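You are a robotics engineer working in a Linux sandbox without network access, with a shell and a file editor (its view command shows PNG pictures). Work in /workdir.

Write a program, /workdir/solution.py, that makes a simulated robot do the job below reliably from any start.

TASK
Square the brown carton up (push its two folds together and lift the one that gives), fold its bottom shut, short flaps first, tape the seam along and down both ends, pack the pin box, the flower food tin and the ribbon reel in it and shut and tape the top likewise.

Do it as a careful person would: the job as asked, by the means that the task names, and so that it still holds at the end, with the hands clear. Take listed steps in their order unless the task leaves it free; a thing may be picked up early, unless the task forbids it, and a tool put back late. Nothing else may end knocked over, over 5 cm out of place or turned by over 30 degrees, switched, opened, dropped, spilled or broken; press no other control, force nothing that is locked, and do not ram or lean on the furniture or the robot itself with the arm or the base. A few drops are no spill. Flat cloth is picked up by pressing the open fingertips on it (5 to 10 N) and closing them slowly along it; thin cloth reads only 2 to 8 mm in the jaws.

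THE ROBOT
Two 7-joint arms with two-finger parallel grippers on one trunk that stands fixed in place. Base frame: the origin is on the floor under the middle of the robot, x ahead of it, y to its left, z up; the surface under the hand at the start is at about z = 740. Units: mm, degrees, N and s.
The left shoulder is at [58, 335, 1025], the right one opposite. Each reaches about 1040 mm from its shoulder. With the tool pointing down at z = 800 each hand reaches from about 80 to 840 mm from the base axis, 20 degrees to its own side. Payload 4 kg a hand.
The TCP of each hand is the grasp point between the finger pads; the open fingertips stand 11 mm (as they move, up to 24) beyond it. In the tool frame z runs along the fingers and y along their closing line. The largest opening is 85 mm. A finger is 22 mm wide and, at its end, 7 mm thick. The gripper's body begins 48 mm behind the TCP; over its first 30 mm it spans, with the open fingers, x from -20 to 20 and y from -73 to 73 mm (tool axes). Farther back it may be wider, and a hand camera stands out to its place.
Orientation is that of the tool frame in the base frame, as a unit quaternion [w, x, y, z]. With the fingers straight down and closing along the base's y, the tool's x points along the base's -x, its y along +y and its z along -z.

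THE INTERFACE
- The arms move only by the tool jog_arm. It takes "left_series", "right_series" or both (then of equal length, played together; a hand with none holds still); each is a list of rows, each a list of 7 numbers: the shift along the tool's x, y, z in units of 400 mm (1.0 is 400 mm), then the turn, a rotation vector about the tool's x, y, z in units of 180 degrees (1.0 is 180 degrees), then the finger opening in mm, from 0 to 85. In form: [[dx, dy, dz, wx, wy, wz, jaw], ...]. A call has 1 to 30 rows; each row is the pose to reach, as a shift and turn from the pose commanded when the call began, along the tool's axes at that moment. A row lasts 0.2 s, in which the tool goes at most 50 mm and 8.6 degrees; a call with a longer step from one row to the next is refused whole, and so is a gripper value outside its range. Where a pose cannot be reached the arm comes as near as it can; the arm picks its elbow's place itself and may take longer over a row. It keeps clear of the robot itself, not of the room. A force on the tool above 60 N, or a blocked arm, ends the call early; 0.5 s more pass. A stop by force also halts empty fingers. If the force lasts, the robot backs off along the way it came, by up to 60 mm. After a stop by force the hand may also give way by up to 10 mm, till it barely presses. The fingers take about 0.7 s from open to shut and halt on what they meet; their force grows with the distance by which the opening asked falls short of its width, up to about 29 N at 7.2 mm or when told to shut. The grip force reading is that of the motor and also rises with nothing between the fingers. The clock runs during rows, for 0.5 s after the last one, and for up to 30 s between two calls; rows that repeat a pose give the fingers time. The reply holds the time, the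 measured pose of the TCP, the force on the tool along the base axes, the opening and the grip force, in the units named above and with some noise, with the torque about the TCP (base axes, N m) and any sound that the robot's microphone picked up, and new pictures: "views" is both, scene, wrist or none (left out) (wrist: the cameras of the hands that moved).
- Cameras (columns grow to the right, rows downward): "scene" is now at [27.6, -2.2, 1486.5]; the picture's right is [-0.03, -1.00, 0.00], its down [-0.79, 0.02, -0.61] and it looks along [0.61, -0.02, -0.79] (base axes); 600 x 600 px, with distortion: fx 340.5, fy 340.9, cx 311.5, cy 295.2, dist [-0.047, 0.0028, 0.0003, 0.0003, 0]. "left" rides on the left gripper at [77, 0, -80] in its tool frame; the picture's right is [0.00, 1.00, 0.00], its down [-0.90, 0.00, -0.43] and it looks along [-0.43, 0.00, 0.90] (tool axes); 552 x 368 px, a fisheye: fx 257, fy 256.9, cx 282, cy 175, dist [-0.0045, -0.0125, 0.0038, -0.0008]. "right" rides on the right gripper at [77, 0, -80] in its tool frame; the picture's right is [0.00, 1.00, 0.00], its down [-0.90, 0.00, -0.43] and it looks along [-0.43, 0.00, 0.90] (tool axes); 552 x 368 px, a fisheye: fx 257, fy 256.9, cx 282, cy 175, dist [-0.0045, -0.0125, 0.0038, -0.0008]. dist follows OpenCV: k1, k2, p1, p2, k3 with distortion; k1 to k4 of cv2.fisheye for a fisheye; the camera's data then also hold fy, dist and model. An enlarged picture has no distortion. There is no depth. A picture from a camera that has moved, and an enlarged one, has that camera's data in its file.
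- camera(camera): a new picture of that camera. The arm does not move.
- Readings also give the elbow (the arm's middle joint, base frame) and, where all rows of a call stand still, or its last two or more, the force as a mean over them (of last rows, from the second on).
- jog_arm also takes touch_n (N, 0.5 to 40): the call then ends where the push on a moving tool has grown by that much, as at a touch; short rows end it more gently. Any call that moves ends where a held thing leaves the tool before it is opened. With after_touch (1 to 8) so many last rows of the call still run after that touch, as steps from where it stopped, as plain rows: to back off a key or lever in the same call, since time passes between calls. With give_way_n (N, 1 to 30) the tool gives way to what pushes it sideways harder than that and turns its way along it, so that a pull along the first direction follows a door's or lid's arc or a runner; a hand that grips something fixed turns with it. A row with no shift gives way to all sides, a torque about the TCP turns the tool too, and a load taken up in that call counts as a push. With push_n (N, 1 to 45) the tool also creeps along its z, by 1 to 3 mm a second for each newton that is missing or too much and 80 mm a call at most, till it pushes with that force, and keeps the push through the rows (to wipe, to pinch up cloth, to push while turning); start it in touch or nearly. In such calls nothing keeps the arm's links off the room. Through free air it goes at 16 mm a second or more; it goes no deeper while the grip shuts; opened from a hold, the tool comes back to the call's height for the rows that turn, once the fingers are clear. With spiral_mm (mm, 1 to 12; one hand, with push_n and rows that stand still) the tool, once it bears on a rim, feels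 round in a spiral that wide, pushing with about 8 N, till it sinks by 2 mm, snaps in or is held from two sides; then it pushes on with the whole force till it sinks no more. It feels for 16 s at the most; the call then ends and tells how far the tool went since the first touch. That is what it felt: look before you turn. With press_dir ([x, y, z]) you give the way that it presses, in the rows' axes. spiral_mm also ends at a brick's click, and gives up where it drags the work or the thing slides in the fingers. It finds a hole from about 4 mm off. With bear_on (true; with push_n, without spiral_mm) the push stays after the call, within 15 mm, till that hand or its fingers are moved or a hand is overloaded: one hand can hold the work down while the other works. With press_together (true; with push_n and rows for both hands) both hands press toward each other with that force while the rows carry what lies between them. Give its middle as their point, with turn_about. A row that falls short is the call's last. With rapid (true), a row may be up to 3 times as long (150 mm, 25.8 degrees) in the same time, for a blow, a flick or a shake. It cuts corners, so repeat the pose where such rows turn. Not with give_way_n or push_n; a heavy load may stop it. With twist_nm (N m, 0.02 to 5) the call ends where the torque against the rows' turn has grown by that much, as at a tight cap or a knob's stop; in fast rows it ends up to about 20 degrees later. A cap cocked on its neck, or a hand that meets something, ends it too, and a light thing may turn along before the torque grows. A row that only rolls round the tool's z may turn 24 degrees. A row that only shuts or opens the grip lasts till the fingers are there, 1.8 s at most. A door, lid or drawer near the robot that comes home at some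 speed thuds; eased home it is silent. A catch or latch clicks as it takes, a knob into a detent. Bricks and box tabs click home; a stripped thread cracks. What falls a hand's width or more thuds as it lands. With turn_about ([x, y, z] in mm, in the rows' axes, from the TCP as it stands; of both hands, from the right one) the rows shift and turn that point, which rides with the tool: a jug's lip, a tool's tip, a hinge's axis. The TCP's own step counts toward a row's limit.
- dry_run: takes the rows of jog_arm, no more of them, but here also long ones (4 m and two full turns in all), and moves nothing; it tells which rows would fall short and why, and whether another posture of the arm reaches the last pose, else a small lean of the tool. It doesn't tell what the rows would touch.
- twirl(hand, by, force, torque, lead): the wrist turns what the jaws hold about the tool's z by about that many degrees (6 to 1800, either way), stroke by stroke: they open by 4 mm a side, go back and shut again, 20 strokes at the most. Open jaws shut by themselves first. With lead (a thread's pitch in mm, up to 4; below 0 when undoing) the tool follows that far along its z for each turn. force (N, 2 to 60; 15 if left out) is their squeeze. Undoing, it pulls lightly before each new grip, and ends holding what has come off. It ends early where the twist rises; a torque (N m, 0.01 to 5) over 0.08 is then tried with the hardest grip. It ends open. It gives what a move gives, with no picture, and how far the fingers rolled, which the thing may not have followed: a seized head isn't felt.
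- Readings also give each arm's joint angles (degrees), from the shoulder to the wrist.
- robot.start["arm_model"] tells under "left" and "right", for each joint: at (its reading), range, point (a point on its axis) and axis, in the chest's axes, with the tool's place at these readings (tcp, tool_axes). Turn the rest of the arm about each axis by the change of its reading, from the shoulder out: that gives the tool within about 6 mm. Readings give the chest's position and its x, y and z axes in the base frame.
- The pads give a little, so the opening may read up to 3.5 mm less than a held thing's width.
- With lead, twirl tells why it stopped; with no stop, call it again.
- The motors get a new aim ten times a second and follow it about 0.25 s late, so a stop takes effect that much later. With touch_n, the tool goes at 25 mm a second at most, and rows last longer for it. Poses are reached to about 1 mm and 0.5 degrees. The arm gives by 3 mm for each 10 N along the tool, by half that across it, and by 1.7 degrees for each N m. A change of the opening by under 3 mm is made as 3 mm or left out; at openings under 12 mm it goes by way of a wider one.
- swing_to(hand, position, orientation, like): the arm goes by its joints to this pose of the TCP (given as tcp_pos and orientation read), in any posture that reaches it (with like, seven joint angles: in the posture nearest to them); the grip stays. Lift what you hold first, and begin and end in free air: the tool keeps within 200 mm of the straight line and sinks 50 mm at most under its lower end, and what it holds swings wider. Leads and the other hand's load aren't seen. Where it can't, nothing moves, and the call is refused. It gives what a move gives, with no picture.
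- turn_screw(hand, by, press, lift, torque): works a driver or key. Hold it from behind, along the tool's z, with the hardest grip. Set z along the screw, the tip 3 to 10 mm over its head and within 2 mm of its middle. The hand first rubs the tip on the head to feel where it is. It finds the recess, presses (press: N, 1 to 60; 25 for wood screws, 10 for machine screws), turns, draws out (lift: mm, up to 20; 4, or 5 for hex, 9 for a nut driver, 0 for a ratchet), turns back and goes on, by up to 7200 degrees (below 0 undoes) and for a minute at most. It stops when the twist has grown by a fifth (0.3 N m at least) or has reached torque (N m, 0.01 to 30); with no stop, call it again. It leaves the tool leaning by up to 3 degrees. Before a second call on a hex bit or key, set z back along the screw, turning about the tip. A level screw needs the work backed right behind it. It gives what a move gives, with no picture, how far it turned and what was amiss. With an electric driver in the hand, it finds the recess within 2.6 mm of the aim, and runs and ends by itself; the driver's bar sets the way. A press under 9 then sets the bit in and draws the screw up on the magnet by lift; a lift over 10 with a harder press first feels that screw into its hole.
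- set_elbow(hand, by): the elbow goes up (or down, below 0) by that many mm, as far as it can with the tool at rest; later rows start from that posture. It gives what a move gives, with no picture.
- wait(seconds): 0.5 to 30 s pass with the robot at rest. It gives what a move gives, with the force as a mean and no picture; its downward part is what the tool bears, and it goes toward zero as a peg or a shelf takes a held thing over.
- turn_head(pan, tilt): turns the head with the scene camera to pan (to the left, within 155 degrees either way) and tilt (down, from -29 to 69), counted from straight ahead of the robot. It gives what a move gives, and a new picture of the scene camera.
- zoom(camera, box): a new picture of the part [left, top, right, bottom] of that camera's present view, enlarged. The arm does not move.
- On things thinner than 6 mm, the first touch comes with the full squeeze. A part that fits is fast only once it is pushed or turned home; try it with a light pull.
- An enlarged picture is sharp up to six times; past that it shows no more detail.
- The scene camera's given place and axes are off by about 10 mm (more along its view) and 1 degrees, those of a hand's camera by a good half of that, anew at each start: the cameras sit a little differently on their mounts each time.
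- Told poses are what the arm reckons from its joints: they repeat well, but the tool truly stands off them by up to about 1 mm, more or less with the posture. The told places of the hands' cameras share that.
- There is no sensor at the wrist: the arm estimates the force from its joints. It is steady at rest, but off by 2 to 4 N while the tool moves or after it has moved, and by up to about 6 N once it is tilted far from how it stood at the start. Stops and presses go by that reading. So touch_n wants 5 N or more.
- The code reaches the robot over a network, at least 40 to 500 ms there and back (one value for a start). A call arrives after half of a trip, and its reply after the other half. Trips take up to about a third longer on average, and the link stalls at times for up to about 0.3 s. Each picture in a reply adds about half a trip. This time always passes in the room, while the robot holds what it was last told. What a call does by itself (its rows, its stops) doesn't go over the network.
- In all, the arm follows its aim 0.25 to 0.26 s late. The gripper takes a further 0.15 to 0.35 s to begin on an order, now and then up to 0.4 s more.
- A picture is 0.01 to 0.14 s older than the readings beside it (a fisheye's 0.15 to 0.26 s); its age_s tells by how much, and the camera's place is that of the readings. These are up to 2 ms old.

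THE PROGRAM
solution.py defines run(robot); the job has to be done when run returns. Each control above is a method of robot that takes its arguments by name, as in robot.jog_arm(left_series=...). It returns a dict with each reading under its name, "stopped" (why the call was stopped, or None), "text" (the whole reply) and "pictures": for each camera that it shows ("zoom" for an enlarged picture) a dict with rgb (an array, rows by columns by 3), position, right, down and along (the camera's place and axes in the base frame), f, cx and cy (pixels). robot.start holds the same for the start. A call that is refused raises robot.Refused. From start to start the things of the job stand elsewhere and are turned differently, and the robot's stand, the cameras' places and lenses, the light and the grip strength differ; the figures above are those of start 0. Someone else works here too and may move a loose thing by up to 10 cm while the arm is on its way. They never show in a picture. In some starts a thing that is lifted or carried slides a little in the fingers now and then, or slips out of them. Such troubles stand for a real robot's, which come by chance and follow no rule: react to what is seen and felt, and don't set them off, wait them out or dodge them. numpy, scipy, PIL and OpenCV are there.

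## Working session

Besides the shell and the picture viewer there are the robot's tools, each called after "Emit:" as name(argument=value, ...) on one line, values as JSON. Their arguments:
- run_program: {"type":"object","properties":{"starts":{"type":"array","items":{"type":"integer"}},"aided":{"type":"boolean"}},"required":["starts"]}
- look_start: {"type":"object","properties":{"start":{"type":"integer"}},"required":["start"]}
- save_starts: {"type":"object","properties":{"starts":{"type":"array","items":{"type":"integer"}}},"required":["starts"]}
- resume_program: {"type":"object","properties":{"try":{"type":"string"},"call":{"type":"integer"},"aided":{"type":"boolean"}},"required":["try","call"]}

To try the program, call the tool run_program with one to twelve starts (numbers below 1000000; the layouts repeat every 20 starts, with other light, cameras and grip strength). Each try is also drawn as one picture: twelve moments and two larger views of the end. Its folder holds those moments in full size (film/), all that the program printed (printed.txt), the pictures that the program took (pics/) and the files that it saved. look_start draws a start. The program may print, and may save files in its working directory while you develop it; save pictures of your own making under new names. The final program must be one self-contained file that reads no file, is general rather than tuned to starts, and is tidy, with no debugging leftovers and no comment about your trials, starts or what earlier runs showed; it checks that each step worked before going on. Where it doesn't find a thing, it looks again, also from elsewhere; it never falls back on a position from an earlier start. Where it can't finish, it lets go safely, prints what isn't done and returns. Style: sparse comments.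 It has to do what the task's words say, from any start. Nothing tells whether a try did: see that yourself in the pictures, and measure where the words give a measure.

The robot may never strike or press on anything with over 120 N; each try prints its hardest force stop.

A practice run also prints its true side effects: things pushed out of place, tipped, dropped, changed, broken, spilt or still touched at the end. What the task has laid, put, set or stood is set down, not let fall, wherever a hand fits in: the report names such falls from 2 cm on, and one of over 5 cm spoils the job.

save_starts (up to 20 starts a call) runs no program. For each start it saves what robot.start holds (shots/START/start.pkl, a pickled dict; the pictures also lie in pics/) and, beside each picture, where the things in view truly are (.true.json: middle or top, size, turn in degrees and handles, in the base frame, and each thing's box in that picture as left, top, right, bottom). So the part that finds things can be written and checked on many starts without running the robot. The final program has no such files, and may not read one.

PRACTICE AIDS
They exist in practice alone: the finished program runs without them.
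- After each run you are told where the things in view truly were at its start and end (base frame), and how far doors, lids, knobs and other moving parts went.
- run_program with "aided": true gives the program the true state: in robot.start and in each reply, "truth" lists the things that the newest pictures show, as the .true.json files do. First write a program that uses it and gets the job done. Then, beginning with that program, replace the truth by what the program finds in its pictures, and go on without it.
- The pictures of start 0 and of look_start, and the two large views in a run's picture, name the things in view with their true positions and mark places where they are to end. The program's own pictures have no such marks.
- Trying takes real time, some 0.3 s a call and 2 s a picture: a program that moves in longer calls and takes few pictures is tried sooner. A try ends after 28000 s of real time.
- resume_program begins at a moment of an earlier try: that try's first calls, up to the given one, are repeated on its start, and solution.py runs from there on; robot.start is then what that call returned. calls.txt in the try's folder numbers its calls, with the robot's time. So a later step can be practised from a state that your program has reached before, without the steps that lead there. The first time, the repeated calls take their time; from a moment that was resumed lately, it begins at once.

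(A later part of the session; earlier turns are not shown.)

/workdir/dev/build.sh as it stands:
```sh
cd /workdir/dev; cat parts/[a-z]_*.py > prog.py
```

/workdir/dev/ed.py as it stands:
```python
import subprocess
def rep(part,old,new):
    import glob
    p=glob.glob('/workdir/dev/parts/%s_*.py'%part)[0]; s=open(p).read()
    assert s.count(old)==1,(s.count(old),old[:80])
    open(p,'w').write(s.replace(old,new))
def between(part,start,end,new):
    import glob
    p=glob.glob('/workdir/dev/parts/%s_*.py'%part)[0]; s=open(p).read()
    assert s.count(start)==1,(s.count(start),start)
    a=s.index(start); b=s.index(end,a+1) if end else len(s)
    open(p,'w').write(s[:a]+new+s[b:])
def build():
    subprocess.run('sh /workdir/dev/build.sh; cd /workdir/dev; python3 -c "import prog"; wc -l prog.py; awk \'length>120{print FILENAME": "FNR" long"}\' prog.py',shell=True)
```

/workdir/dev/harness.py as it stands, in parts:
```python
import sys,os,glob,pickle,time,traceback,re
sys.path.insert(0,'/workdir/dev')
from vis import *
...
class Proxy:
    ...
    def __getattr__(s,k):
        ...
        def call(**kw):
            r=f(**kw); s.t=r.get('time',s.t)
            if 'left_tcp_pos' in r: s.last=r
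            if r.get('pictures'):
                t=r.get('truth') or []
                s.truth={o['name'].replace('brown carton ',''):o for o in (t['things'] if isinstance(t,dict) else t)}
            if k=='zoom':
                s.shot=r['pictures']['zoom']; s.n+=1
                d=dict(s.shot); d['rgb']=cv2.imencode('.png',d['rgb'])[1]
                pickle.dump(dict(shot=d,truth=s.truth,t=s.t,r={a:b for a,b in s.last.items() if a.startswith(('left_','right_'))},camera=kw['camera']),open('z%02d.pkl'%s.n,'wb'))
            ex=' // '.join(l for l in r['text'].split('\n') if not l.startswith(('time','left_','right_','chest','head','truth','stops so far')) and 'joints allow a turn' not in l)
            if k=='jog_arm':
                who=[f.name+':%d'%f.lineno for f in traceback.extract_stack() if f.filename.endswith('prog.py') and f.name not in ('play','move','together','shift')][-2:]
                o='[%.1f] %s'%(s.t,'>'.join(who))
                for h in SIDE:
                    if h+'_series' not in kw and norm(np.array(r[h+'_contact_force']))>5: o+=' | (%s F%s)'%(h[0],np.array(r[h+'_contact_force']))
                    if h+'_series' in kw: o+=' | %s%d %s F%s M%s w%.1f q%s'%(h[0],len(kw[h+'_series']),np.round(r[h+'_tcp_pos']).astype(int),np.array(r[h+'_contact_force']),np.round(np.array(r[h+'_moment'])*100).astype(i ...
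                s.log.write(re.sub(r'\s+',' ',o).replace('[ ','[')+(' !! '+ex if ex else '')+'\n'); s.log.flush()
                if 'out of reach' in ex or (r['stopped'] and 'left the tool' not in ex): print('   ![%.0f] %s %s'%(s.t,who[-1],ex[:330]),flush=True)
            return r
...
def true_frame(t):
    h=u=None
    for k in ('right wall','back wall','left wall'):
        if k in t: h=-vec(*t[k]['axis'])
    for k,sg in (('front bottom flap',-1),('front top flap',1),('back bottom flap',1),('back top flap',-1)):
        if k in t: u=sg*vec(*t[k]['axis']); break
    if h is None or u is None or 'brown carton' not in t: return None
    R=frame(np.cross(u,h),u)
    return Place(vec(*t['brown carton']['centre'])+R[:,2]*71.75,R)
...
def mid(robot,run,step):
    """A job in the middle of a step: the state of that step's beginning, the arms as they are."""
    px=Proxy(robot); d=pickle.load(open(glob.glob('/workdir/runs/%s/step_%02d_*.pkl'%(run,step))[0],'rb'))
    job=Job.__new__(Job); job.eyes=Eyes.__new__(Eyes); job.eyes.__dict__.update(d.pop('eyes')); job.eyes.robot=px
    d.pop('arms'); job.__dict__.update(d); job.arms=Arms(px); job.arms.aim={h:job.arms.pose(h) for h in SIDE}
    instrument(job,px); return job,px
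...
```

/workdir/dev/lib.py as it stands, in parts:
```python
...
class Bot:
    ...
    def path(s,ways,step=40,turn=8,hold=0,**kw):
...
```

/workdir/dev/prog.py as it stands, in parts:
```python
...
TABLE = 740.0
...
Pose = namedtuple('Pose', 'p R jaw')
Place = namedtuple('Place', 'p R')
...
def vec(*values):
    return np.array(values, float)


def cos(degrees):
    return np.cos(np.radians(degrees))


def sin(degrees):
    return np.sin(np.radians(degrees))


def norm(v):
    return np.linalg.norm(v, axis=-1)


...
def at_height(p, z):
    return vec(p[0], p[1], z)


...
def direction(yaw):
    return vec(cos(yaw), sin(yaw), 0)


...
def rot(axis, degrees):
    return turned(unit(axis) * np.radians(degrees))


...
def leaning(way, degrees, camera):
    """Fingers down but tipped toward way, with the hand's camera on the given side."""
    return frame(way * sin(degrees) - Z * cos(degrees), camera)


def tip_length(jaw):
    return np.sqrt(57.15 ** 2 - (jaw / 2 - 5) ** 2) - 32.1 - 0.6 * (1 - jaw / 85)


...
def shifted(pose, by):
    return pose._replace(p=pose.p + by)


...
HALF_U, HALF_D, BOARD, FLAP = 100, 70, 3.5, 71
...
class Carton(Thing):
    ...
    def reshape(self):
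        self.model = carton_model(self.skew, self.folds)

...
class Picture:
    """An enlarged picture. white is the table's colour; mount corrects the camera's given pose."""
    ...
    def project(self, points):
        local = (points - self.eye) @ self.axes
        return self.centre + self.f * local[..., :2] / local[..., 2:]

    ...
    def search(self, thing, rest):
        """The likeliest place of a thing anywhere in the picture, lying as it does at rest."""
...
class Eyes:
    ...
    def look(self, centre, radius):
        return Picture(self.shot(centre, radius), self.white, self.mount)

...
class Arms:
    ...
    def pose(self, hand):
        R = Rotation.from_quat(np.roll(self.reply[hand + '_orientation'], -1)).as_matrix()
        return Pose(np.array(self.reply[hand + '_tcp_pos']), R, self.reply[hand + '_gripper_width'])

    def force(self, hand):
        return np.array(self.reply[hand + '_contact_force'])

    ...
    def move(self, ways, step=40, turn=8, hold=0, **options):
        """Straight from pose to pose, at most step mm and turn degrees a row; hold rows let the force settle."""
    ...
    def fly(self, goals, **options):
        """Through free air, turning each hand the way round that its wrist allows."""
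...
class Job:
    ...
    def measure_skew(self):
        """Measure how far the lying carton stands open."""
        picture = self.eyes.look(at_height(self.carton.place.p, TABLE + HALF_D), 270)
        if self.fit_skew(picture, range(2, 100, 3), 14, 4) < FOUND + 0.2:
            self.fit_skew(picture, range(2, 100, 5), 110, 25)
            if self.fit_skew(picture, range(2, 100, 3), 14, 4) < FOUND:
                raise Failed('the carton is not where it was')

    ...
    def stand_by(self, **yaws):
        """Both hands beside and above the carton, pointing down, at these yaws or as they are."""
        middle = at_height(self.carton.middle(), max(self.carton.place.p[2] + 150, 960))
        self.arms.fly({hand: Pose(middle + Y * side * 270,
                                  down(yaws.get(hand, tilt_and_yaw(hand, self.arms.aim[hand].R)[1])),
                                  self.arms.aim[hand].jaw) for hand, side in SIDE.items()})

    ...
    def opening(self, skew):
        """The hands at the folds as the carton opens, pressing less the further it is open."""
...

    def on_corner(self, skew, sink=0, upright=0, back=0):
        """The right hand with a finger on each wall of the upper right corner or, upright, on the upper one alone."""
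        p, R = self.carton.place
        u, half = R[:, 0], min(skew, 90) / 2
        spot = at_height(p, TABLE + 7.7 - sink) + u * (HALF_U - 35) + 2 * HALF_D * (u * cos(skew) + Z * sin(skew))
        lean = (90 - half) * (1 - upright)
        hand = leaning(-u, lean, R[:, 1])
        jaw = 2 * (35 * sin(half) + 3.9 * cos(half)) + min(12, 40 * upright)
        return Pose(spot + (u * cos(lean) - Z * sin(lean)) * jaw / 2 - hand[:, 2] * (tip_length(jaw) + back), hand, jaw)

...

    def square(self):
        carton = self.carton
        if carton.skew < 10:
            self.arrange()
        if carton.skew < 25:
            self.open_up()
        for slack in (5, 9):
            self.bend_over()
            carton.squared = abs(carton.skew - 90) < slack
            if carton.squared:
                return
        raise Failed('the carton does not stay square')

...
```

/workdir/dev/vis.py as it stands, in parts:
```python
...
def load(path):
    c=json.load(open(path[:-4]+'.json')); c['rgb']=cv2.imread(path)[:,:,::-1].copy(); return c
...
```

```bash
cd /workdir; grep -n "bend_over" runs/045_start5/moves.txt | cut -c1-250; grep -v "^   held" runs/045_start5/log.txt | cut -c1-190 | sed -n 8,30p; for s in 9 16 4 7; do grep -n "bend_over:10\(1[5-9]\|2[0-9]\)" runs/045_start$s/moves.txt | cut -c1-200 | head -7; done
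```

```text
23:[80.0] bend_over:1009>fly:611 | r15 [558 -370 909] F[2.5 2.3 -2.4] M[36 15 19] w29.3 q[-56 80 -62 65 -5 86 20]
24:[81.0] square:1029>bend_over:1010 | r2 [557 -360 835] F[2. 1. -0.6] M[11 31 6] w28.9 q[-55 86 -59 64 -2 83 25]
25:[87.0] square:1029>bend_over:1011 | (l F[-0.6 10.3 0.2]) | r25 [546 -201 879] F[3.8 -4.2 10.4] M[-11 22 15] w58.3 q[-40 59 -56 91 0 51 5]
26:[90.0] square:1029>bend_over:1013 | r12 [545 -198 897] F[0.9 -0.7 3.1] M[18 -3 10] w68.0 q[-4 38 -32 87 22 61 -28]
27:[92.2] square:1029>bend_over:1014 | l7 [519 114 951] F[0. 1.6 0.9] M[-24 18 14] w70.5 q[-18 34 -42 95 -4 48 -109]
28:[96.7] square:1029>bend_over:1015 | r20 [537 -108 855] F[-0.5 0.5 0.4] M[-10 2 3] w66.9 q[8 44 -29 85 23 58 -38]
29:[99.6] square:1029>bend_over:1017 | r11 [546 -210 901] F[-0.2 0.8 0.3] M[-5 23 14] w66.9 q[-6 38 -32 87 21 61 -27]
30:[101.1] square:1029>bend_over:1018 | r4 [546 -210 976] F[-0.6 1.1 -2.1] M[-32 5 -9] w66.9 q[-6 33 -33 80 18 72 -24]
33:[125.1] bend_over:1007>fly:611 | l4 [523 68 850] F[-0.8 1.4 -0.3] M[-14 -6 6] w70.5 q[-11 46 -42 98 7 33 -118]
34:[127.5] square:1029>bend_over:1008 | l9 [525 57 760] F[-0.7 1.8 -0.2] M[-34 -15 26] w70.5 q[-6 55 -36 100 8 22 -116]
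35:[130.0] bend_over:1009>fly:611 | r10 [552 -313 923] F[1.2 1.2 -1.6] M[22 14 -17] w31.5 q[-52 70 -53 75 -15 77 25]
36:[131.0] square:1029>bend_over:1010 | r2 [551 -304 849] F[1.8 0.8 -1.5] M[23 20 11] w31.5 q[-51 77 -50 76 -13 73 30]
37:[136.8] square:1029>bend_over:1011 | (l F[-0.7 6.2 -1.4]) | r24 [540 -151 880] F[-1.3 -2.8 9.7] M[8 18 -1] w56.8 q[-32 53 -47 94 -12 46 11]
38:[139.8] square:1029>bend_over:1013 | r12 [540 -149 898] F[-0.2 -0.2 3.2] M[-13 -5 13] w68.4 q[9 37 -19 85 13 60 -26]
39:[141.8] square:1029>bend_over:1014 | l7 [516 167 950] F[0.6 1.5 -0.5] M[-26 -2 -11] w70.5 q[-30 36 -52 97 3 50 -109]
40:[147.2] square:1029>bend_over:1015 | r20 [533 -58 857] F[0.4 2.2 3.9] M[-7 -8 0] w70.5 q[19 44 -18 80 15 58 -36]
41:[150.0] square:1029>bend_over:1017 | r11 [540 -163 902] F[0. 0.8 2.3] M[-16 1 12] w67.3 q[7 36 -19 86 13 60 -25]
42:[151.3] square:1029>bend_over:1018 | r4 [541 -162 975] F[0.7 0.7 -0.5] M[-20 14 16] w66.9 q[7 32 -20 78 11 72 -24]
  [17] z09 1.59 flower food tin [592.4 137.2 760. ] yaw 0.0 ERR [-0.6  0.2  0. ] 0.0 
  edge 361 leaflet [ 807.1 -188.3  872. ] white [128.9 134.2 141.1]
== 2 square the carton up  t=16.6 real=51
  [32] z10 1.42 carton [ 516.9 -115.6  813.5] yaw -69.5 skew 2 ERR [ 0.   0.4 -0.2] [0.  0.  0.1] true skew 2 folds 0/?/0/0 0/?/0/0 
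  [42] z12 1.48 carton [ 537.7 -111.8  813.5] yaw -85.6 skew 2 ERR [-0.3  0.2 -0.2] [ 0.   0.  -0.2] folds ?/?/0/? ?/?/0/? 
  [50] z13 1.46 carton [ 537.7 -111.8  813.5] yaw -85.6 skew 2 ERR [-0.5  0.2 -0.2] [ 0.   0.  -0.2] true skew 2 folds 0/?/0/0 0/?/0/0 
  [73] z14 1.40 carton [ 537.7 -111.8  813.5] yaw -85.6 skew 35 ERR [-0.4  0.9 -0.7] [ 0.   0.  -0.2] true skew 35 folds 0/0/0/0 0/?/0/0 
  [107] z15 1.40 carton [533.9 -63.9 813.5] yaw -85.8 skew 41 ERR [-0.   0.5  0.2] [0.  0.  0.2] true skew 40 folds 0/0/0/0 0/?/0/0 
  [157] z16 0.81 carton [532.6 -58.6 813.5] yaw -86.5 skew 77 ERR [ 0.7 -8.   3.1] [ 0.   0.  -0.5] true skew 67 folds ?/0/0/0 0/0/0/0 
   !! [156.9] ('the carton does not stay square',) @ attempt:1468 > square:1033
Trying to square the carton up: the carton does not stay square
  [169] z18 0.98 carton [531.6 -45.7 813.5] yaw -86.2 skew 71 ERR [ 0.3 -2.2  1.1] [ 0.   0.  -0.2] true skew 67 folds ?/0/0/0 ?/?/?/0 
  [169] z19 1.03 carton [531.6 -45.6 813.5] yaw -86.2 skew 71 ERR [ 0.3 -2.   1.1] [ 0.   0.  -0.2] true skew 67 folds ?/0/0/0 ?/?/?/0 
  [169] z20 1.24 tape gun [ 688.8 -514.3  769. ] yaw -3.2 ERR [0.8 0.7 0. ] -0.2 
   !! [169.0] ('the pin box is not where it was',) @ attempt:1467 > take_stock:1457 > locate:804
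  [169] z21 0.09 pin box [728.3 -38.9 754. ] yaw 148.4 ERR [1.3 1.1 0. ] 0.4 FAILED
   !! [180.4] ('the pin box is not where it was',) @ attempt:1467 > take_stock:1459 > find:784 > locate:804
  [180] z23 0.03 pin box [729.9 -45.8 754. ] yaw 147.6 ERR [ 2.9 -5.8  0. ] -0.4 FAILED
Trying to square the carton up: the pin box is not where it was
  [185] z25 1.36 carton [531.5 -39.3 813.5] yaw -86.0 skew 68 ERR [ 0.5  0.8 -0.2] [0. 0. 0.] true skew 67 folds ?/0/0/0 ?/?/?/0 
  [185] z26 1.42 carton [531.1 -39.6 813.5] yaw -85.9 skew 68 ERR [ 0.2  0.5 -0.2] [0.  0.  0.1] true skew 67 folds ?/0/0/0 ?/?/?/0 
  [185] z27 1.24 tape gun [ 688.8 -514.3  769. ] yaw -3.2 ERR [0.8 0.7 0. ] -0.2 
   !! [185.2] ('the pin box is not where it was',) @ attempt:1467 > take_stock:1457 > locate:804
41:[127.2] square:1029>bend_over:1015 | r20 [482 -25 858] F[0.6 2.7 5. ] M[-12 -17 9] w68.8 q[27 40 -14 87 11 54 -47]
42:[128.1] square:1029>bend_over:1017 | r11 [480 -39 870] F[0.3 2. 2.2] M[-25 10 5] w67.7 q[26 38 -14 88 10 55 -46] !! stopped in row 3 (right hand): the held thing left the tool; the commanded pose i
43:[130.7] square:1029>bend_over:1017 | r10 [477 -131 903] F[-1.5 2.1 3.3] M[-16 -4 13] w65.9 q[15 30 -15 96 9 55 -36]
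44:[132.1] square:1029>bend_over:1018 | r4 [476 -130 975] F[-0.4 1.4 -1.3] M[-26 -8 4] w65.9 q[15 25 -16 88 7 67 -34]
54:[170.0] square:1029>bend_over:1015 | r20 [483 -19 858] F[-1.6 1.5 5.4] M[9 -28 12] w68.8 q[38 39 3 86 -3 54 -36]
55:[172.8] square:1029>bend_over:1017 | r11 [478 -124 903] F[-1.2 2.2 4.5] M[-24 3 17] w67.7 q[28 29 4 95 -2 55 -26]
56:[174.2] square:1029>bend_over:1018 | r4 [478 -124 975] F[-0.7 0.6 -1.2] M[-14 -12 11] w67.7 q[29 25 4 88 -2 67 -27]
55:[150.9] square:1029>bend_over:1015 | r20 [516 2 857] F[-0.3 -1.9 6.9] M[28 4 34] w68.9 q[27 46 -16 76 13 60 -42]
56:[151.9] square:1029>bend_over:1017 | r11 [517 -15 870] F[-0.2 0.8 0.8] M[-28 5 48] w65.9 q[25 44 -17 77 13 61 -41] !! stopped in row 3 (right hand): the held thing left the tool; the commanded pose
57:[154.4] square:1029>bend_over:1017 | r10 [522 -104 904] F[-1.8 1.6 4.9] M[-22 -16 38] w66.4 q[15 36 -18 84 12 61 -32]
58:[156.6] square:1029>bend_over:1018 | r4 [522 -104 975] F[-1.2 -0.1 -0.4] M[10 -19 38] w65.9 q[16 32 -18 77 10 72 -30]
68:[194.9] square:1029>bend_over:1015 | r20 [516 -12 858] F[0.3 -1.7 8.8] M[49 -5 34] w69.3 q[32 43 -4 78 3 58 -33]
69:[197.7] square:1029>bend_over:1017 | r11 [523 -116 903] F[0. 2.1 3.5] M[-6 6 20] w67.2 q[22 35 -4 86 2 60 -23]
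70:[199.1] square:1029>bend_over:1018 | r4 [524 -116 976] F[-0.6 -0.8 -0.8] M[15 -16 24] w66.8 q[22 31 -4 78 2 71 -22]
28:[110.0] square:1029>bend_over:1015 | r20 [485 -54 857] F[1. 3. 4.7] M[10 15 -3] w72.9 q[26 38 -11 90 8 53 -45]
29:[113.0] square:1029>bend_over:1017 | r11 [475 -159 903] F[0.7 1.2 6.5] M[-4 20 0] w68.0 q[14 28 -12 98 6 54 -34]
30:[114.6] square:1029>bend_over:1018 | r4 [475 -159 976] F[-1. 0.2 1.1] M[14 7 -3] w67.7 q[14 23 -12 91 5 66 -32]
40:[154.7] square:1029>bend_over:1015 | r20 [484 -52 856] F[0.7 -0.9 5.5] M[49 7 -17] w70.3 q[36 37 5 90 -4 52 -35]
41:[157.7] square:1029>bend_over:1017 | r11 [474 -156 903] F[-1.6 0.5 8.2] M[19 20 5] w68.0 q[26 27 5 99 -3 54 -24]
42:[159.3] square:1029>bend_over:1018 | r4 [474 -156 975] F[-0.2 0.2 1.7] M[26 26 -12] w67.7 q[27 22 6 92 -2 66 -25]
29:[118.3] square:1029>bend_over:1015 | r20 [483 -98 859] F[-0.4 0. -0.1] M[0 -10 0] w68.3 q[19 36 -15 95 11 51 -42] !! stopped in row 14 (right hand): the held thing left the tool; the commanded pose
30:[121.4] square:1029>bend_over:1015 | r8 [483 -94 856] F[1.5 -0.6 2.7] M[18 15 -4] w69.3 q[20 36 -14 95 11 50 -43]
31:[124.5] square:1029>bend_over:1017 | r11 [475 -198 904] F[-0.1 1.6 4.3] M[12 32 17] w66.7 q[6 27 -16 101 8 53 -29]
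32:[126.3] square:1029>bend_over:1018 | r4 [474 -198 975] F[1.4 0.5 -0.3] M[-1 23 5] w66.0 q[6 22 -16 94 7 65 -28]
```

View /workdir/runs/045_start5/film.png

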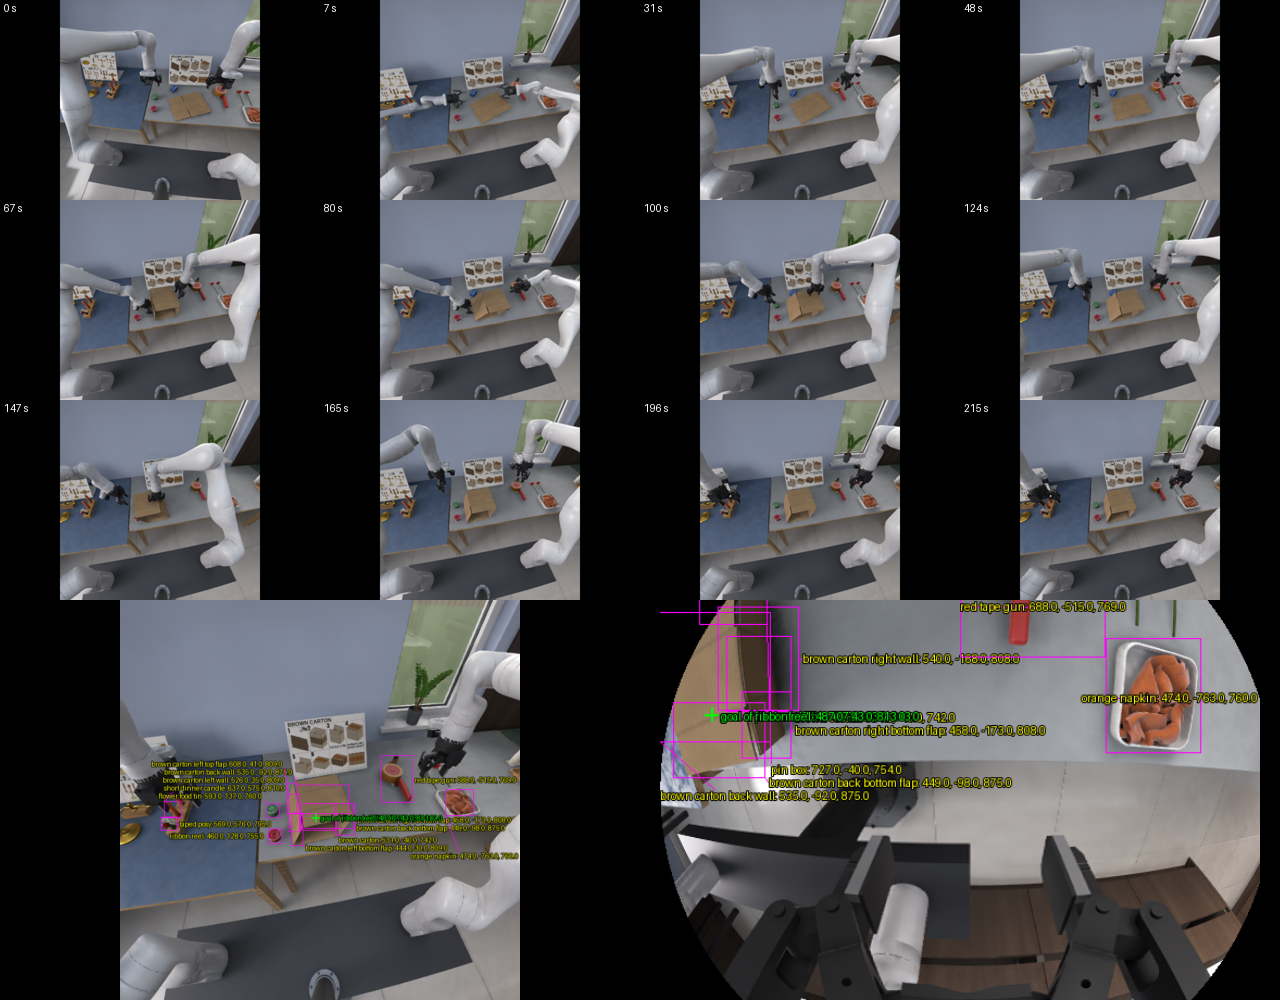

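```bash
cd /workdir; grep -n " 7[0-9]\.[0-9]\| 80\." runs/045_start5/calls.txt | head; cat > solution.py <<'EOF'
import sys; sys.path.insert(0,'/workdir/dev')
from harness import *
def run(robot):
    job,px=mid(robot,'045_start5',2); arms=job.arms; c=job.carton
    arms.aim['left']=arms.aim['left']._replace(jaw=70)
    c.place=Place(vec(537.7,-111.8,813.5),rot(Z,-85.6)); c.skew=35; c.reshape(); job.measure_skew()
    u=c.place.R[:,0]; p0=c.place.p
    def rep(tag):
        job.eyes.look(p0,200); t=px.truth; f=true_frame(t); w=[t[k]['now'] if k!='back wall' else 180-t[k]['now'] for k in ('left wall','right wall','back wall') if k in t]
        r=arms.pose('right'); l=arms.pose('left')
        print(tag,'z%02d'%px.n,'skew',w,'base',(vec(*t['brown carton']['centre'])-p0)@c.place.R if 'brown carton' in t else None,'R err',(r.p-arms.aim['right'].p)@c.place.R,'w %.1f/%.1f'%(r.jaw,arms.aim['right'].jaw),'FR',arms.force('right')@c.place.R,'FL',arms.force('left')@c.place.R)
    arms.fly({'right': shifted(job.on_corner(c.skew, back=55), Z * 70)})
    arms.move({'right': [job.on_corner(c.skew, back=45)]},hold=2); rep('free')
    sk=np.linspace(c.skew,95,19)
    for part in (sk[:7],sk[7:12],sk[12:16],sk[16:]):
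        arms.move({'right': [job.on_corner(s, np.interp(s, (70, 95), (0, 9))) for s in part]}, step=8,hold=2); rep('vee %.0f'%part[-1])
    for k in np.linspace(0.1,1,10):
        arms.move({'right': [job.on_corner(95, 9, k)]}, hold=2); rep('up %.1f'%k)
EOF
```

```text
35:35 71.1 s jog_arm
36:36 72.6 s jog_arm
37:37 72.6 s zoom
38:38 80.0 s jog_arm
```

Emit:
resume_program(try="045_start5", call=37, aided=true)

```text
start 5: the program ran to its end; ended at 107 s after 33 calls; force stops 0; side effects: sundries right is still touched; sundries back is still touched; sundries left is still touched; picture: runs/046_start5/film.png
truly, at the start (base frame, mm): brown carton middle [517.0, -116.0, 742.0], turned -70.0 degrees; pin box middle [727.0, -40.0, 754.0], turned 148.0 degrees; brown carton inside top [475.0, -131.0, 813.0], turned -70.0 degrees; flower food tin middle [593.0, 137.0, 760.0], turned 49.0 degrees; ribbon reel middle [460.0, 128.0, 755.0], turned 172.0 degrees; brown carton left top flap middle [583.0, -59.0, 748.0], turned to 0.0 degrees (shut 90.0, open 0.0); brown carton back bottom flap middle [485.0, -277.0, 751.0], turned to 0.0 degrees (shut 90.0, open 0.0); brown carton left wall middle [506.0, -88.0, 748.0], turned to 2.0 degrees (shut 90.0, open 0.0); brown carton back wall middle [565.0, -247.0, 751.0], turned to 178.0 degrees (shut 90.0, open 0.0); brown carton front top flap middle [598.0, -86.0, 742.0], turned to 0.0 degrees (shut 90.0, open 0.0); brown carton front bottom flap middle [436.0, -146.0, 742.0], turned to 0.0 degrees (shut 90.0, open 0.0); brown carton left bottom flap middle [429.0, -116.0, 748.0], turned to 0.0 degrees (shut 90.0, open 0.0); brown carton back top flap middle [646.0, -217.0, 751.0], turned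 to 0.0 degrees (shut 90.0, open 0.0)
truly, at the end (base frame, mm): brown carton middle [537.0, -114.0, 742.0], turned -86.0 degrees; pin box middle [727.0, -40.0, 754.0], turned 148.0 degrees; brown carton inside top [493.0, -118.0, 813.0], turned -86.0 degrees; flower food tin middle [593.0, 137.0, 760.0], turned 49.0 degrees; ribbon reel middle [460.0, 128.0, 755.0], turned 172.0 degrees; brown carton left wall middle [530.0, -20.0, 813.0], turned to 84.1 degrees (shut 90.0, open 0.0); brown carton back wall middle [538.0, -128.0, 885.0], turned to 95.9 degrees (shut 90.0, open 0.0); brown carton right wall middle [546.0, -223.0, 813.0], turned to 84.1 degrees (shut 90.0, open 0.0); brown carton left bottom flap middle [448.0, -26.0, 813.0], turned to 0.0 degrees (shut 90.0, open 0.0); brown carton left top flap middle [612.0, -13.0, 813.0], turned to 0.0 degrees (shut 90.0, open 0.0); brown carton back top flap middle [625.0, -122.0, 885.0], turned to 0.0 degrees (shut 90.0, open 0.0); brown carton back bottom flap middle [452.0, -135.0, 885.0], turned to 0.0 degrees (shut 90.0, open 0.0); brown carton right top flap middle [628.0, -216.0, 813.0], turned to -0.0 degrees (shut 90.0, open 0.0); brown carton right bottom flap middle [464.0, -229.0, 813.0], turned to 0.0 degrees (shut 90.0, open 0.0); brown carton front bottom flap middle [451.0, -121.0, 742.0], turned to 0.1 degrees (shut 90.0, open 0.0); brown carton front top flap middle [623.0, -108.0, 742.0], turned to 0.1 degrees (shut 90.0, open 0.0)
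truly, parts that move: brown carton left top flap turns from 90 (shut) to 0 (open) degrees: 0 at the start, 0 to 0 on the way, 0 at the end; brown carton back bottom flap turns from 90 (shut) to 0 (open) degrees: 0 at the start, 0 to 0 on the way, 0 at the end; brown carton left wall turns from 90 (shut) to 0 (open) degrees: 2 at the start, 2 to 94.2 on the way, 84.1 at the end; brown carton back wall turns from 90 (shut) to 0 (open) degrees: 178 at the start, 85.8 to 178 on the way, 95.9 at the end; brown carton front top flap turns from 90 (shut) to 0 (open) degrees: 0 at the start, 0 to 0.1 on the way, 0.1 at the end; brown carton front bottom flap turns from 90 (shut) to 0 (open) degrees: 0 at the start, 0 to 0.1 on the way, 0.1 at the end; brown carton left bottom flap turns from 90 (shut) to 0 (open) degrees: 0 at the start, 0 to 0 on the way, 0 at the end; brown carton back top flap turns from 90 (shut) to 0 (open) degrees: 0 at the start, 0 to 0 on the way, 0 at the end
  [73] z01 1.40 carton [ 538.6 -112.7  813.5] yaw -85.6 skew 35 ERR [ 0.5 -0.1 -0.7] [ 0.   0.  -0.2] true skew 35 folds 0/0/0/0 0/?/0/0 
free z02 skew [35.5, 35.5] base [  0.2  -0.7 -71.5] R err [-0.1 -0.4 -0.7] w 29.3/28.5 FR [-1.9  1.  -2. ] FL [ 0.2 -0.5 -1.5]
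vee 55 z03 skew [47.4, 47.30000000000001] base [ -2.9  -1.4 -67.5] R err [ 0.7 -0.3 -0. ] w 39.1/39.2 FR [-0.6  2.8 -1.6] FL [-1.  -0.3 -0.6]
vee 72 z04 skew [60.3, 60.3, 60.3] base [ -3.8  -1.3 -65.5] R err [3.7 0.6 1.6] w 48.5/47.3 FR [5.3 2.3 1.7] FL [-4.7 -0.9  0.1]
vee 85 z05 skew [76.1, 76.0, 76.0] base [ -3.8  -0.3 -69.5] R err [4.9 1.1 2.3] w 57.6/53.0 FR [7.9 2.6 3.9] FL [-7.5 -0.3 -0.3]
vee 95 z06 skew [90.4, 90.4, 90.3] base [ -3.8  -0.3 -71.5] R err [4.  0.9 5.3] w 59.3/55.0 FR [ 6.4 -0.2 10.6] FL [-9.5 -0.3 -0.8]
up 0.1 z07 skew [93.6, 93.6, 93.6] base [  2.2  -0.8 -71.5] R err [-0.2  0.   5.8] w 60.8/59.0 FR [ 0.9 -1.3 11.3] FL [-3.6 -0.6 -2.7]
up 0.2 z08 skew [94.0, 94.0, 94.0] base [  2.2  -0.8 -71.5] R err [-1.3  0.1  5.5] w 64.4/63.0 FR [-0.8 -1.8  8.9] FL [-3.9 -0.7 -2.8]
up 0.3 z09 skew [94.0, 94.0, 93.9] base [  2.2  -0.8 -71.5] R err [-0.6  0.1  5.6] w 68.4/67.0 FR [-0.6 -0.3  9.3] FL [-3.9 -0.7 -2.7]
up 0.4 z10 skew [94.1, 94.1, 94.0] base [  2.2  -0.8 -71.5] R err [-0.7 -0.   5.7] w 68.4/67.0 FR [-0.2  0.8  9.5] FL [-4.1 -0.9 -2.7]
up 0.5 z11 skew [94.1, 94.1, 94.1] base [  2.2  -0.8 -71.5] R err [-0.8  0.6  5.5] w 68.4/67.0 FR [-0.  -0.6  9. ] FL [-3.8 -0.7 -2.7]
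up 0.6 z12 skew [94.2, 94.2, 94.2] base [  2.2  -0.8 -71.5] R err [-1.6  0.3  5.9] w 68.4/67.0 FR [ 0.2 -1.2  8.8] FL [-4.1 -0.9 -2.5]
up 0.7 z13 skew [87.7, 87.7, 87.7] base [  2.2  -0.8 -71.5] R err [-0.5  0.1  4.3] w 69.2/67.0 FR [-0.3  0.5  5.2] FL [-2.3 -0.9 -1.7]
up 0.8 z14 skew [84.5, 84.5, 84.5] base [  1.1  -1.7 -71.5] R err [ 0.7 -0.3  2.4] w 66.9/67.0 FR [ 1.9 -1.7  4.6] FL [-1.6 -1.1 -1.8]
up 0.9 z15 skew [84.1, 84.1, 84.1] base [  1.1  -1.7 -71.5] R err [0.4 0.  1.3] w 68.4/67.0 FR [ 0.9 -0.4  3.2] FL [-1.9 -1.1 -1.6]
up 1.0 z16 skew [84.1, 84.1, 84.1] base [  1.1  -1.7 -71.5] R err [0.7 0.1 0.6] w 68.4/67.0 FR [0.1 0.1 2.9] FL [-1.4 -1.  -1.5]
```

```bash
cd /workdir/dev; python3 - <<'EOF'
from ed import *
between('f',"    def on_corner(","    def square(",'''    def on_corner(self, skew, sink, lean, jaw, back=0):
        """The right hand astride the upper right corner, with one fingertip on the upper wall."""
        p, R = self.carton.place
        u = R[:, 0]
        spot = at_height(p, TABLE + 7.7 - sink) + u * (HALF_U - 35) + 2 * HALF_D * (u * cos(skew) + Z * sin(skew))
        hand = leaning(-u, lean, R[:, 1])
        return Pose(spot + (u * cos(lean) - Z * sin(lean)) * jaw / 2 - hand[:, 2] * (tip_length(jaw) + back), hand, jaw)

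    def bend_over(self):
        """The folds spring back, so they are bent well past square and brought back."""
        arms, carton = self.arms, self.carton
        u = carton.place.R[:, 0]

        def pushing(skew, back=0):
            half = min(skew, 90) / 2
            jaw = 2 * (35 * sin(half) + 3.9 * cos(half))
            return self.on_corner(skew, np.interp(skew, (70, 95), (0, 9)), 90 - half, jaw, back)

        def drawing(skew, sink):
            # Nearer upright the fingertip would fold under.
            return self.on_corner(skew, sink, np.interp(skew, (105, 130), (33, 22)), 80)

        backstop = self.opening(90)['left']
        if norm(arms.aim['left'].p - backstop.p) > 15:
            self.stand_by(left=270, right=-180)
            arms.fly({'left': shifted(backstop, Z * 90 - u * 15)})
            arms.move({'left': [shifted(backstop, -u * 12), shifted(backstop, -u * 4)]}, step=12)
        arms.fly({'right': shifted(pushing(carton.skew, 55), Z * 70)})
        arms.move({'right': [pushing(carton.skew, 45)]})
        arms.move({'right': [pushing(skew) for skew in np.linspace(carton.skew, 95, 19)]}, step=8)
        arms.move({'right': [between(pushing(95), drawing(95, 10), k) for k in np.linspace(0.1, 1, 10)]}, hold=2)
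        arms.move({'left': [shifted(arms.aim['left'], Z * 10 - u * 15), shifted(arms.aim['left'], Z * 190 - u * 110)]})
        arms.move({'right': [drawing(skew, np.interp(skew, (105, 130), (10, 6))) for skew in range(98, 138, 3)]},
                  hold=6)
        arms.move({'right': [drawing(skew, 4) for skew in range(135, 89, -5)]}, hold=1)
        arms.move({'right': [drawing(90, -10), drawing(90, -90)]}, step=20)
        self.stand_by(left=90, right=-90)
        self.measure_skew()

''')
rep('f',"""        for slack in (5, 9):
            self.bend_over()""","""        for slack in (5, 5, 9):
            self.bend_over()""")
build()
EOF
cd ..; cat > solution.py <<'EOF'
import sys; sys.path.insert(0,'/workdir/dev')
from harness import *
def run(robot):
    job,px=mid(robot,'045_start5',2); arms=job.arms; c=job.carton
    arms.aim['left']=arms.aim['left']._replace(jaw=70)
    c.place=Place(vec(537.7,-111.8,813.5),rot(Z,-85.6)); c.skew=35; c.reshape(); job.measure_skew()
    u=c.place.R[:,0]; p0=c.place.p
    def rep(tag):
        job.eyes.look(p0,200); t=px.truth; f=true_frame(t); w=[t[k]['now'] if k!='back wall' else 180-t[k]['now'] for k in ('left wall','right wall','back wall') if k in t][:1]
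        r=arms.pose('right'); l=arms.pose('left')
        print(tag,'z%02d'%px.n,'skew',w,'base',((vec(*t['brown carton']['centre'])-p0)@c.place.R)[0].round(1) if 'brown carton' in t else None,'R err',(r.p-arms.aim['right'].p)@c.place.R,'w %.1f/%.1f'%(r.jaw,arms.aim['right'].jaw),'FR',arms.force('right')@c.place.R,'FL',arms.force('left')@c.place.R)
    mv=arms.move; n=[0]
    def move(ways,**k):
        n[0]+=1
        if n[0]==6:
            w=ways['right']
            for a in range(0,len(w),3): mv({'right':w[a:a+3]},hold=2); rep('  part')
        else: mv(ways,**k); rep(n[0])
    arms.move=move
    job.bend_over()
EOF
```

```text
1502 prog.py
```

Emit:
resume_program(try="045_start5", call=37, aided=true)

```text
start 5: the program ran to its end; ended at 115 s after 29 calls; force stops 0; side effects: none; picture: runs/047_start5/film.png
truly, at the start (base frame, mm): brown carton middle [517.0, -116.0, 742.0], turned -70.0 degrees; pin box middle [727.0, -40.0, 754.0], turned 148.0 degrees; brown carton inside top [475.0, -131.0, 813.0], turned -70.0 degrees; flower food tin middle [593.0, 137.0, 760.0], turned 49.0 degrees; ribbon reel middle [460.0, 128.0, 755.0], turned 172.0 degrees; brown carton left top flap middle [583.0, -59.0, 748.0], turned to 0.0 degrees (shut 90.0, open 0.0); brown carton back bottom flap middle [485.0, -277.0, 751.0], turned to 0.0 degrees (shut 90.0, open 0.0); brown carton left wall middle [506.0, -88.0, 748.0], turned to 2.0 degrees (shut 90.0, open 0.0); brown carton back wall middle [565.0, -247.0, 751.0], turned to 178.0 degrees (shut 90.0, open 0.0); brown carton front top flap middle [598.0, -86.0, 742.0], turned to 0.0 degrees (shut 90.0, open 0.0); brown carton front bottom flap middle [436.0, -146.0, 742.0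], turned to 0.0 degrees (shut 90.0, open 0.0); brown carton left bottom flap middle [429.0, -116.0, 748.0], turned to 0.0 degrees (shut 90.0, open 0.0); brown carton back top flap middle [646.0, -217.0, 751.0], turned to 0.0 degrees (shut 90.0, open 0.0)
truly, at the end (base frame, mm): brown carton middle [539.0, -123.0, 742.0], turned -85.0 degrees; pin box middle [727.0, -40.0, 754.0], turned 148.0 degrees; flower food tin middle [593.0, 137.0, 760.0], turned 49.0 degrees; ribbon reel middle [460.0, 128.0, 755.0], turned 172.0 degrees; brown carton left wall middle [531.0, -26.0, 814.0], turned to 86.2 degrees (shut 90.0, open 0.0); brown carton left top flap middle [613.0, -20.0, 814.0], turned to 0.0 degrees (shut 90.0, open 0.0); brown carton left bottom flap middle [449.0, -33.0, 814.0], turned to 0.0 degrees (shut 90.0, open 0.0); brown carton back wall middle [539.0, -132.0, 885.0], turned to 93.8 degrees (shut 90.0, open 0.0); brown carton back top flap middle [625.0, -125.0, 885.0], turned to 0.0 degrees (shut 90.0, open 0.0); brown carton right wall middle [547.0, -229.0, 813.0], turned to 86.2 degrees (shut 90.0, open 0.0); brown carton right bottom flap middle [465.0, -236.0, 813.0], turned to 0.0 degrees (shut 90.0, open 0.0); brown carton back bottom flap middle [453.0, -139.0, 885.0], turned to 0.0 degrees (shut 90.0, open 0.0); red tape gun middle [688.0, -515.0, 769.0], turned -3.0 degrees; brown carton right top flap middle [629.0, -223.0, 813.0], turned to -0.0 degrees (shut 90.0, open 0.0); brown carton front top flap middle [625.0, -116.0, 742.0], turned to 0.1 degrees (shut 90.0, open 0.0); brown carton front bottom flap middle [453.0, -130.0, 742.0], turned to 0.1 degrees (shut 90.0, open 0.0)
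truly, parts that move: brown carton left top flap turns from 90 (shut) to 0 (open) degrees: 0 at the start, 0 to 0 on the way, 0 at the end; brown carton back bottom flap turns from 90 (shut) to 0 (open) degrees: 0 at the start, 0 to 0 on the way, 0 at the end; brown carton left wall turns from 90 (shut) to 0 (open) degrees: 2 at the start, 2 to 135 on the way, 86.2 at the end; brown carton back wall turns from 90 (shut) to 0 (open) degrees: 178 at the start, 45 to 178 on the way, 93.8 at the end; brown carton front top flap turns from 90 (shut) to 0 (open) degrees: 0 at the start, 0 to 0.1 on the way, 0.1 at the end; brown carton front bottom flap turns from 90 (shut) to 0 (open) degrees: 0 at the start, 0 to 0.1 on the way, 0.1 at the end; brown carton left bottom flap turns from 90 (shut) to 0 (open) degrees: 0 at the start, 0 to 0 on the way, 0 at the end; brown carton back top flap turns from 90 (shut) to 0 (open) degrees: 0 at the start, 0 to 0 on the way, 0 at the end
  [73] z01 1.40 carton [ 538.6 -112.7  813.5] yaw -85.6 skew 35 ERR [ 0.5 -0.1 -0.7] [ 0.   0.  -0.2] true skew 35 folds 0/0/0/0 0/0/0/0 
1 z02 skew [35.5] base 0.2 R err [-0.2 -0.6 -0.2] w 29.3/28.5 FR [-2.5  1.2 -2.4] FL [-0.5 -0.1 -2.1]
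2 z03 skew [35.5] base 0.2 R err [-0.  -0.5 -0.9] w 29.3/28.5 FR [-1.2  3.2 -2.2] FL [-0.5  0.  -2.2]
3 z04 skew [92.0] base -1.7 R err [2.6 0.9 5.3] w 59.3/55.0 FR [5.9 1.9 9.3] FL [-7.5 -0.8 -1.3]
4 z05 skew [92.2] base 2.1 R err [-1.8 -0.6  6.2] w 82.5/80.0 FR [-0.7 -2.1 12.3] FL [-4.2 -0.8 -3. ]
5 z06 skew [92.2] base 2.1 R err [-1.8 -0.5  6.2] w 82.5/80.0 FR [-0.9 -1.7 12.3] FL [-0.1 -1.   0.2]
  part z07 skew [101.8] base 2.1 R err [-3.3 -0.4  6.6] w 82.5/80.0 FR [-3.2 -1.7 12.1] FL [-0.1 -1.1  0.2]
  part z08 skew [111.2] base 2.2 R err [-4.2 -0.6  5.9] w 82.1/80.0 FR [-4.3 -0.7 10.8] FL [-0.1 -1.   0.3]
  part z09 skew [120.6] base 2.2 R err [-4.6 -0.7  5.2] w 82.1/80.0 FR [-4.6 -0.8  8.1] FL [-0.4 -1.5  0.4]
  part z10 skew [132.3] base 11.3 R err [-0.8 -0.7  0.8] w 80.8/80.0 FR [0.5 0.7 1.9] FL [-0.6 -1.4  0.2]
  part z11 skew [135.0] base 4.4 R err [-0.2  0.9  5.7] w 82.1/80.0 FR [ 0.5  1.3 10.3] FL [-0.8 -1.4  0. ]
7 z12 skew [90.1] base 10.3 R err [0.7 0.6 1.2] w 80.8/80.0 FR [-1.   1.9  2.8] FL [-0.7 -1.3  0.7]
8 z13 skew [86.2] base 10.3 R err [ 0.3 -0.3  0.7] w 80.4/80.0 FR [-0.8  1.9 -1.5] FL [-0.9 -1.3  0.6]
9 z14 skew [86.2] base 10.3 R err [ 0.2  0.2 -0.1] w 80.4/80.0 FR [-0.8 -0.1  1.2] FL [ 0.1 -0.6 -1.2]
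  [115] z15 1.27 carton [ 538.6 -122.5  813.5] yaw -85.1 skew 86 ERR [-0.4  0.3 -0.3] [0.  0.  0.3] true skew 86 folds ?/0/0/0 0/0/0/0
```

```bash
cd /workdir/dev; python3 - <<'EOF'
from ed import *
rep('f',"""        arms.move({'right': [drawing(skew, np.interp(skew, (105, 130), (10, 6))) for skew in range(98, 138, 3)]},
                  hold=6)""","""        arms.move({'right': [drawing(skew, np.interp(skew, (105, 130), (10, 6))) for skew in range(98, 138, 3)]},
                  hold=16)""")
build()
EOF
python3 - <<'EOF'
import sys; sys.path.insert(0,'/workdir/dev')
from vis import *
ims=[]
for n in (64,68,67):
    d=pickle.load(open('/workdir/runs/044_start5/z%02d.pkl'%n,'rb')); im=cv2.imdecode(d['shot']['rgb'],1)[:,:,::-1]; ims.append(im); print(im.shape,d['truth'].get('red tape gun'))
cv2.imwrite('/workdir/m.png',np.hstack(ims))
EOF
```

```text
1502 prog.py
(600, 600, 3) {'name': 'red tape gun', 'centre': [696.0, -519.0, 769.0], 'size': [307.0, 125.0, 58.0], 'yaw': 3.0, 'tilt': 0, 'foot_top_z': [740.0, 798.0], 'handles': [[604.0, -541.0, 769.0]]}
(600, 600, 3) {'name': 'red tape gun', 'centre': [607.0, -641.0, 767.0], 'size': [307.0, 125.0, 58.0], 'yaw': -25.0, 'tilt': 176, 'foot_top_z': [727.0, 808.0], 'handles': [[529.0, -586.0, 761.0]]}
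(600, 600, 3) {'name': 'red tape gun', 'centre': [607.0, -641.0, 767.0], 'size': [307.0, 125.0, 58.0], 'yaw': -25.0, 'tilt': 176, 'foot_top_z': [727.0, 808.0], 'handles': [[529.0, -586.0, 761.0]]}
```

View /workdir/m.png

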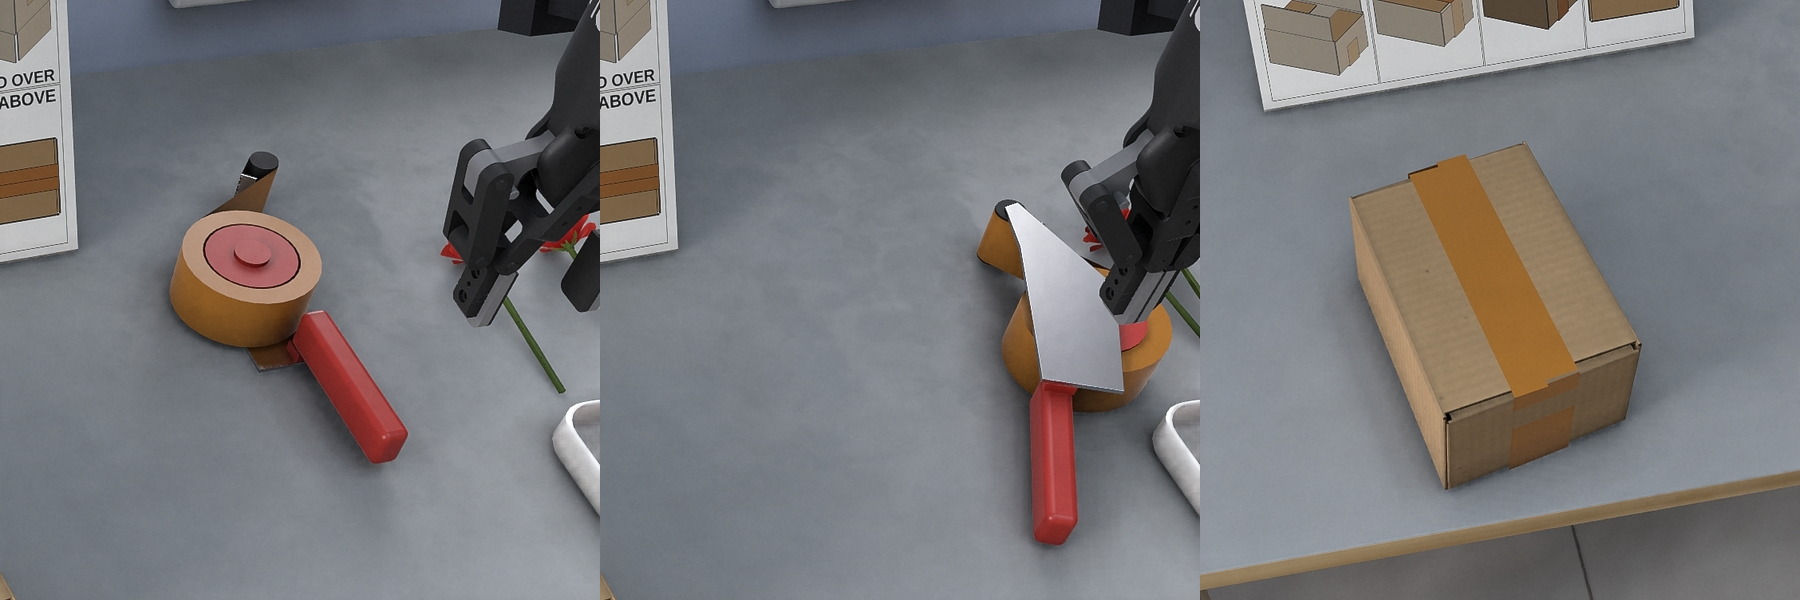

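```bash
cd /workdir/dev; python3 - <<'EOF'
import sys,re; sys.path.insert(0,'/workdir/dev')
from vis import *
ims=[]
for run in ('043_start0','044_start1','044_start13','044_start16','044_start5','044_start19'):
    f='/workdir/runs/%s/log.txt'%run
    import os
    if not os.path.exists(f): f='/workdir/runs/%s/printed.txt'%run
    L=open(f).read().split('\n'); k=0
    for i,l in enumerate(L):
        if l.startswith('   tape (-95') and k<2:
            m=re.search(r'z(\d+)',L[i-1]); 
            d=pickle.load(open('/workdir/runs/%s/z%s.pkl'%(run,m[1]),'rb')); sh=d['shot']; sh['rgb']=cv2.imdecode(sh['rgb'],1)
            p=vec(*map(float,re.search(r'carton \[([^\]]*)\]',L[i-1])[1].split()))
            mount=pickle.load(open(sorted(glob.glob('/workdir/runs/%s/step_*.pkl'%run))[-1],'rb'))['eyes']['mount']
            uv=Picture(sh,None,mount).project(p+direction(-170)*103+Z*35).astype(int)
            im=sh['rgb'][uv[1]-65:uv[1]+65,uv[0]-65:uv[0]+65,::-1]; im=cv2.resize(im,(300,300),interpolation=cv2.INTER_CUBIC); cv2.putText(im,run[4:]+' %d'%k,(3,14),0,.5,(255,255,255)); ims.append(im); k+=1
while len(ims)%4: ims.append(ims[0]*0)
cv2.imwrite('/workdir/m.png',np.vstack([np.hstack(ims[i:i+4]) for i in range(0,len(ims),4)]))
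EOF
```

```text
(no output)
```

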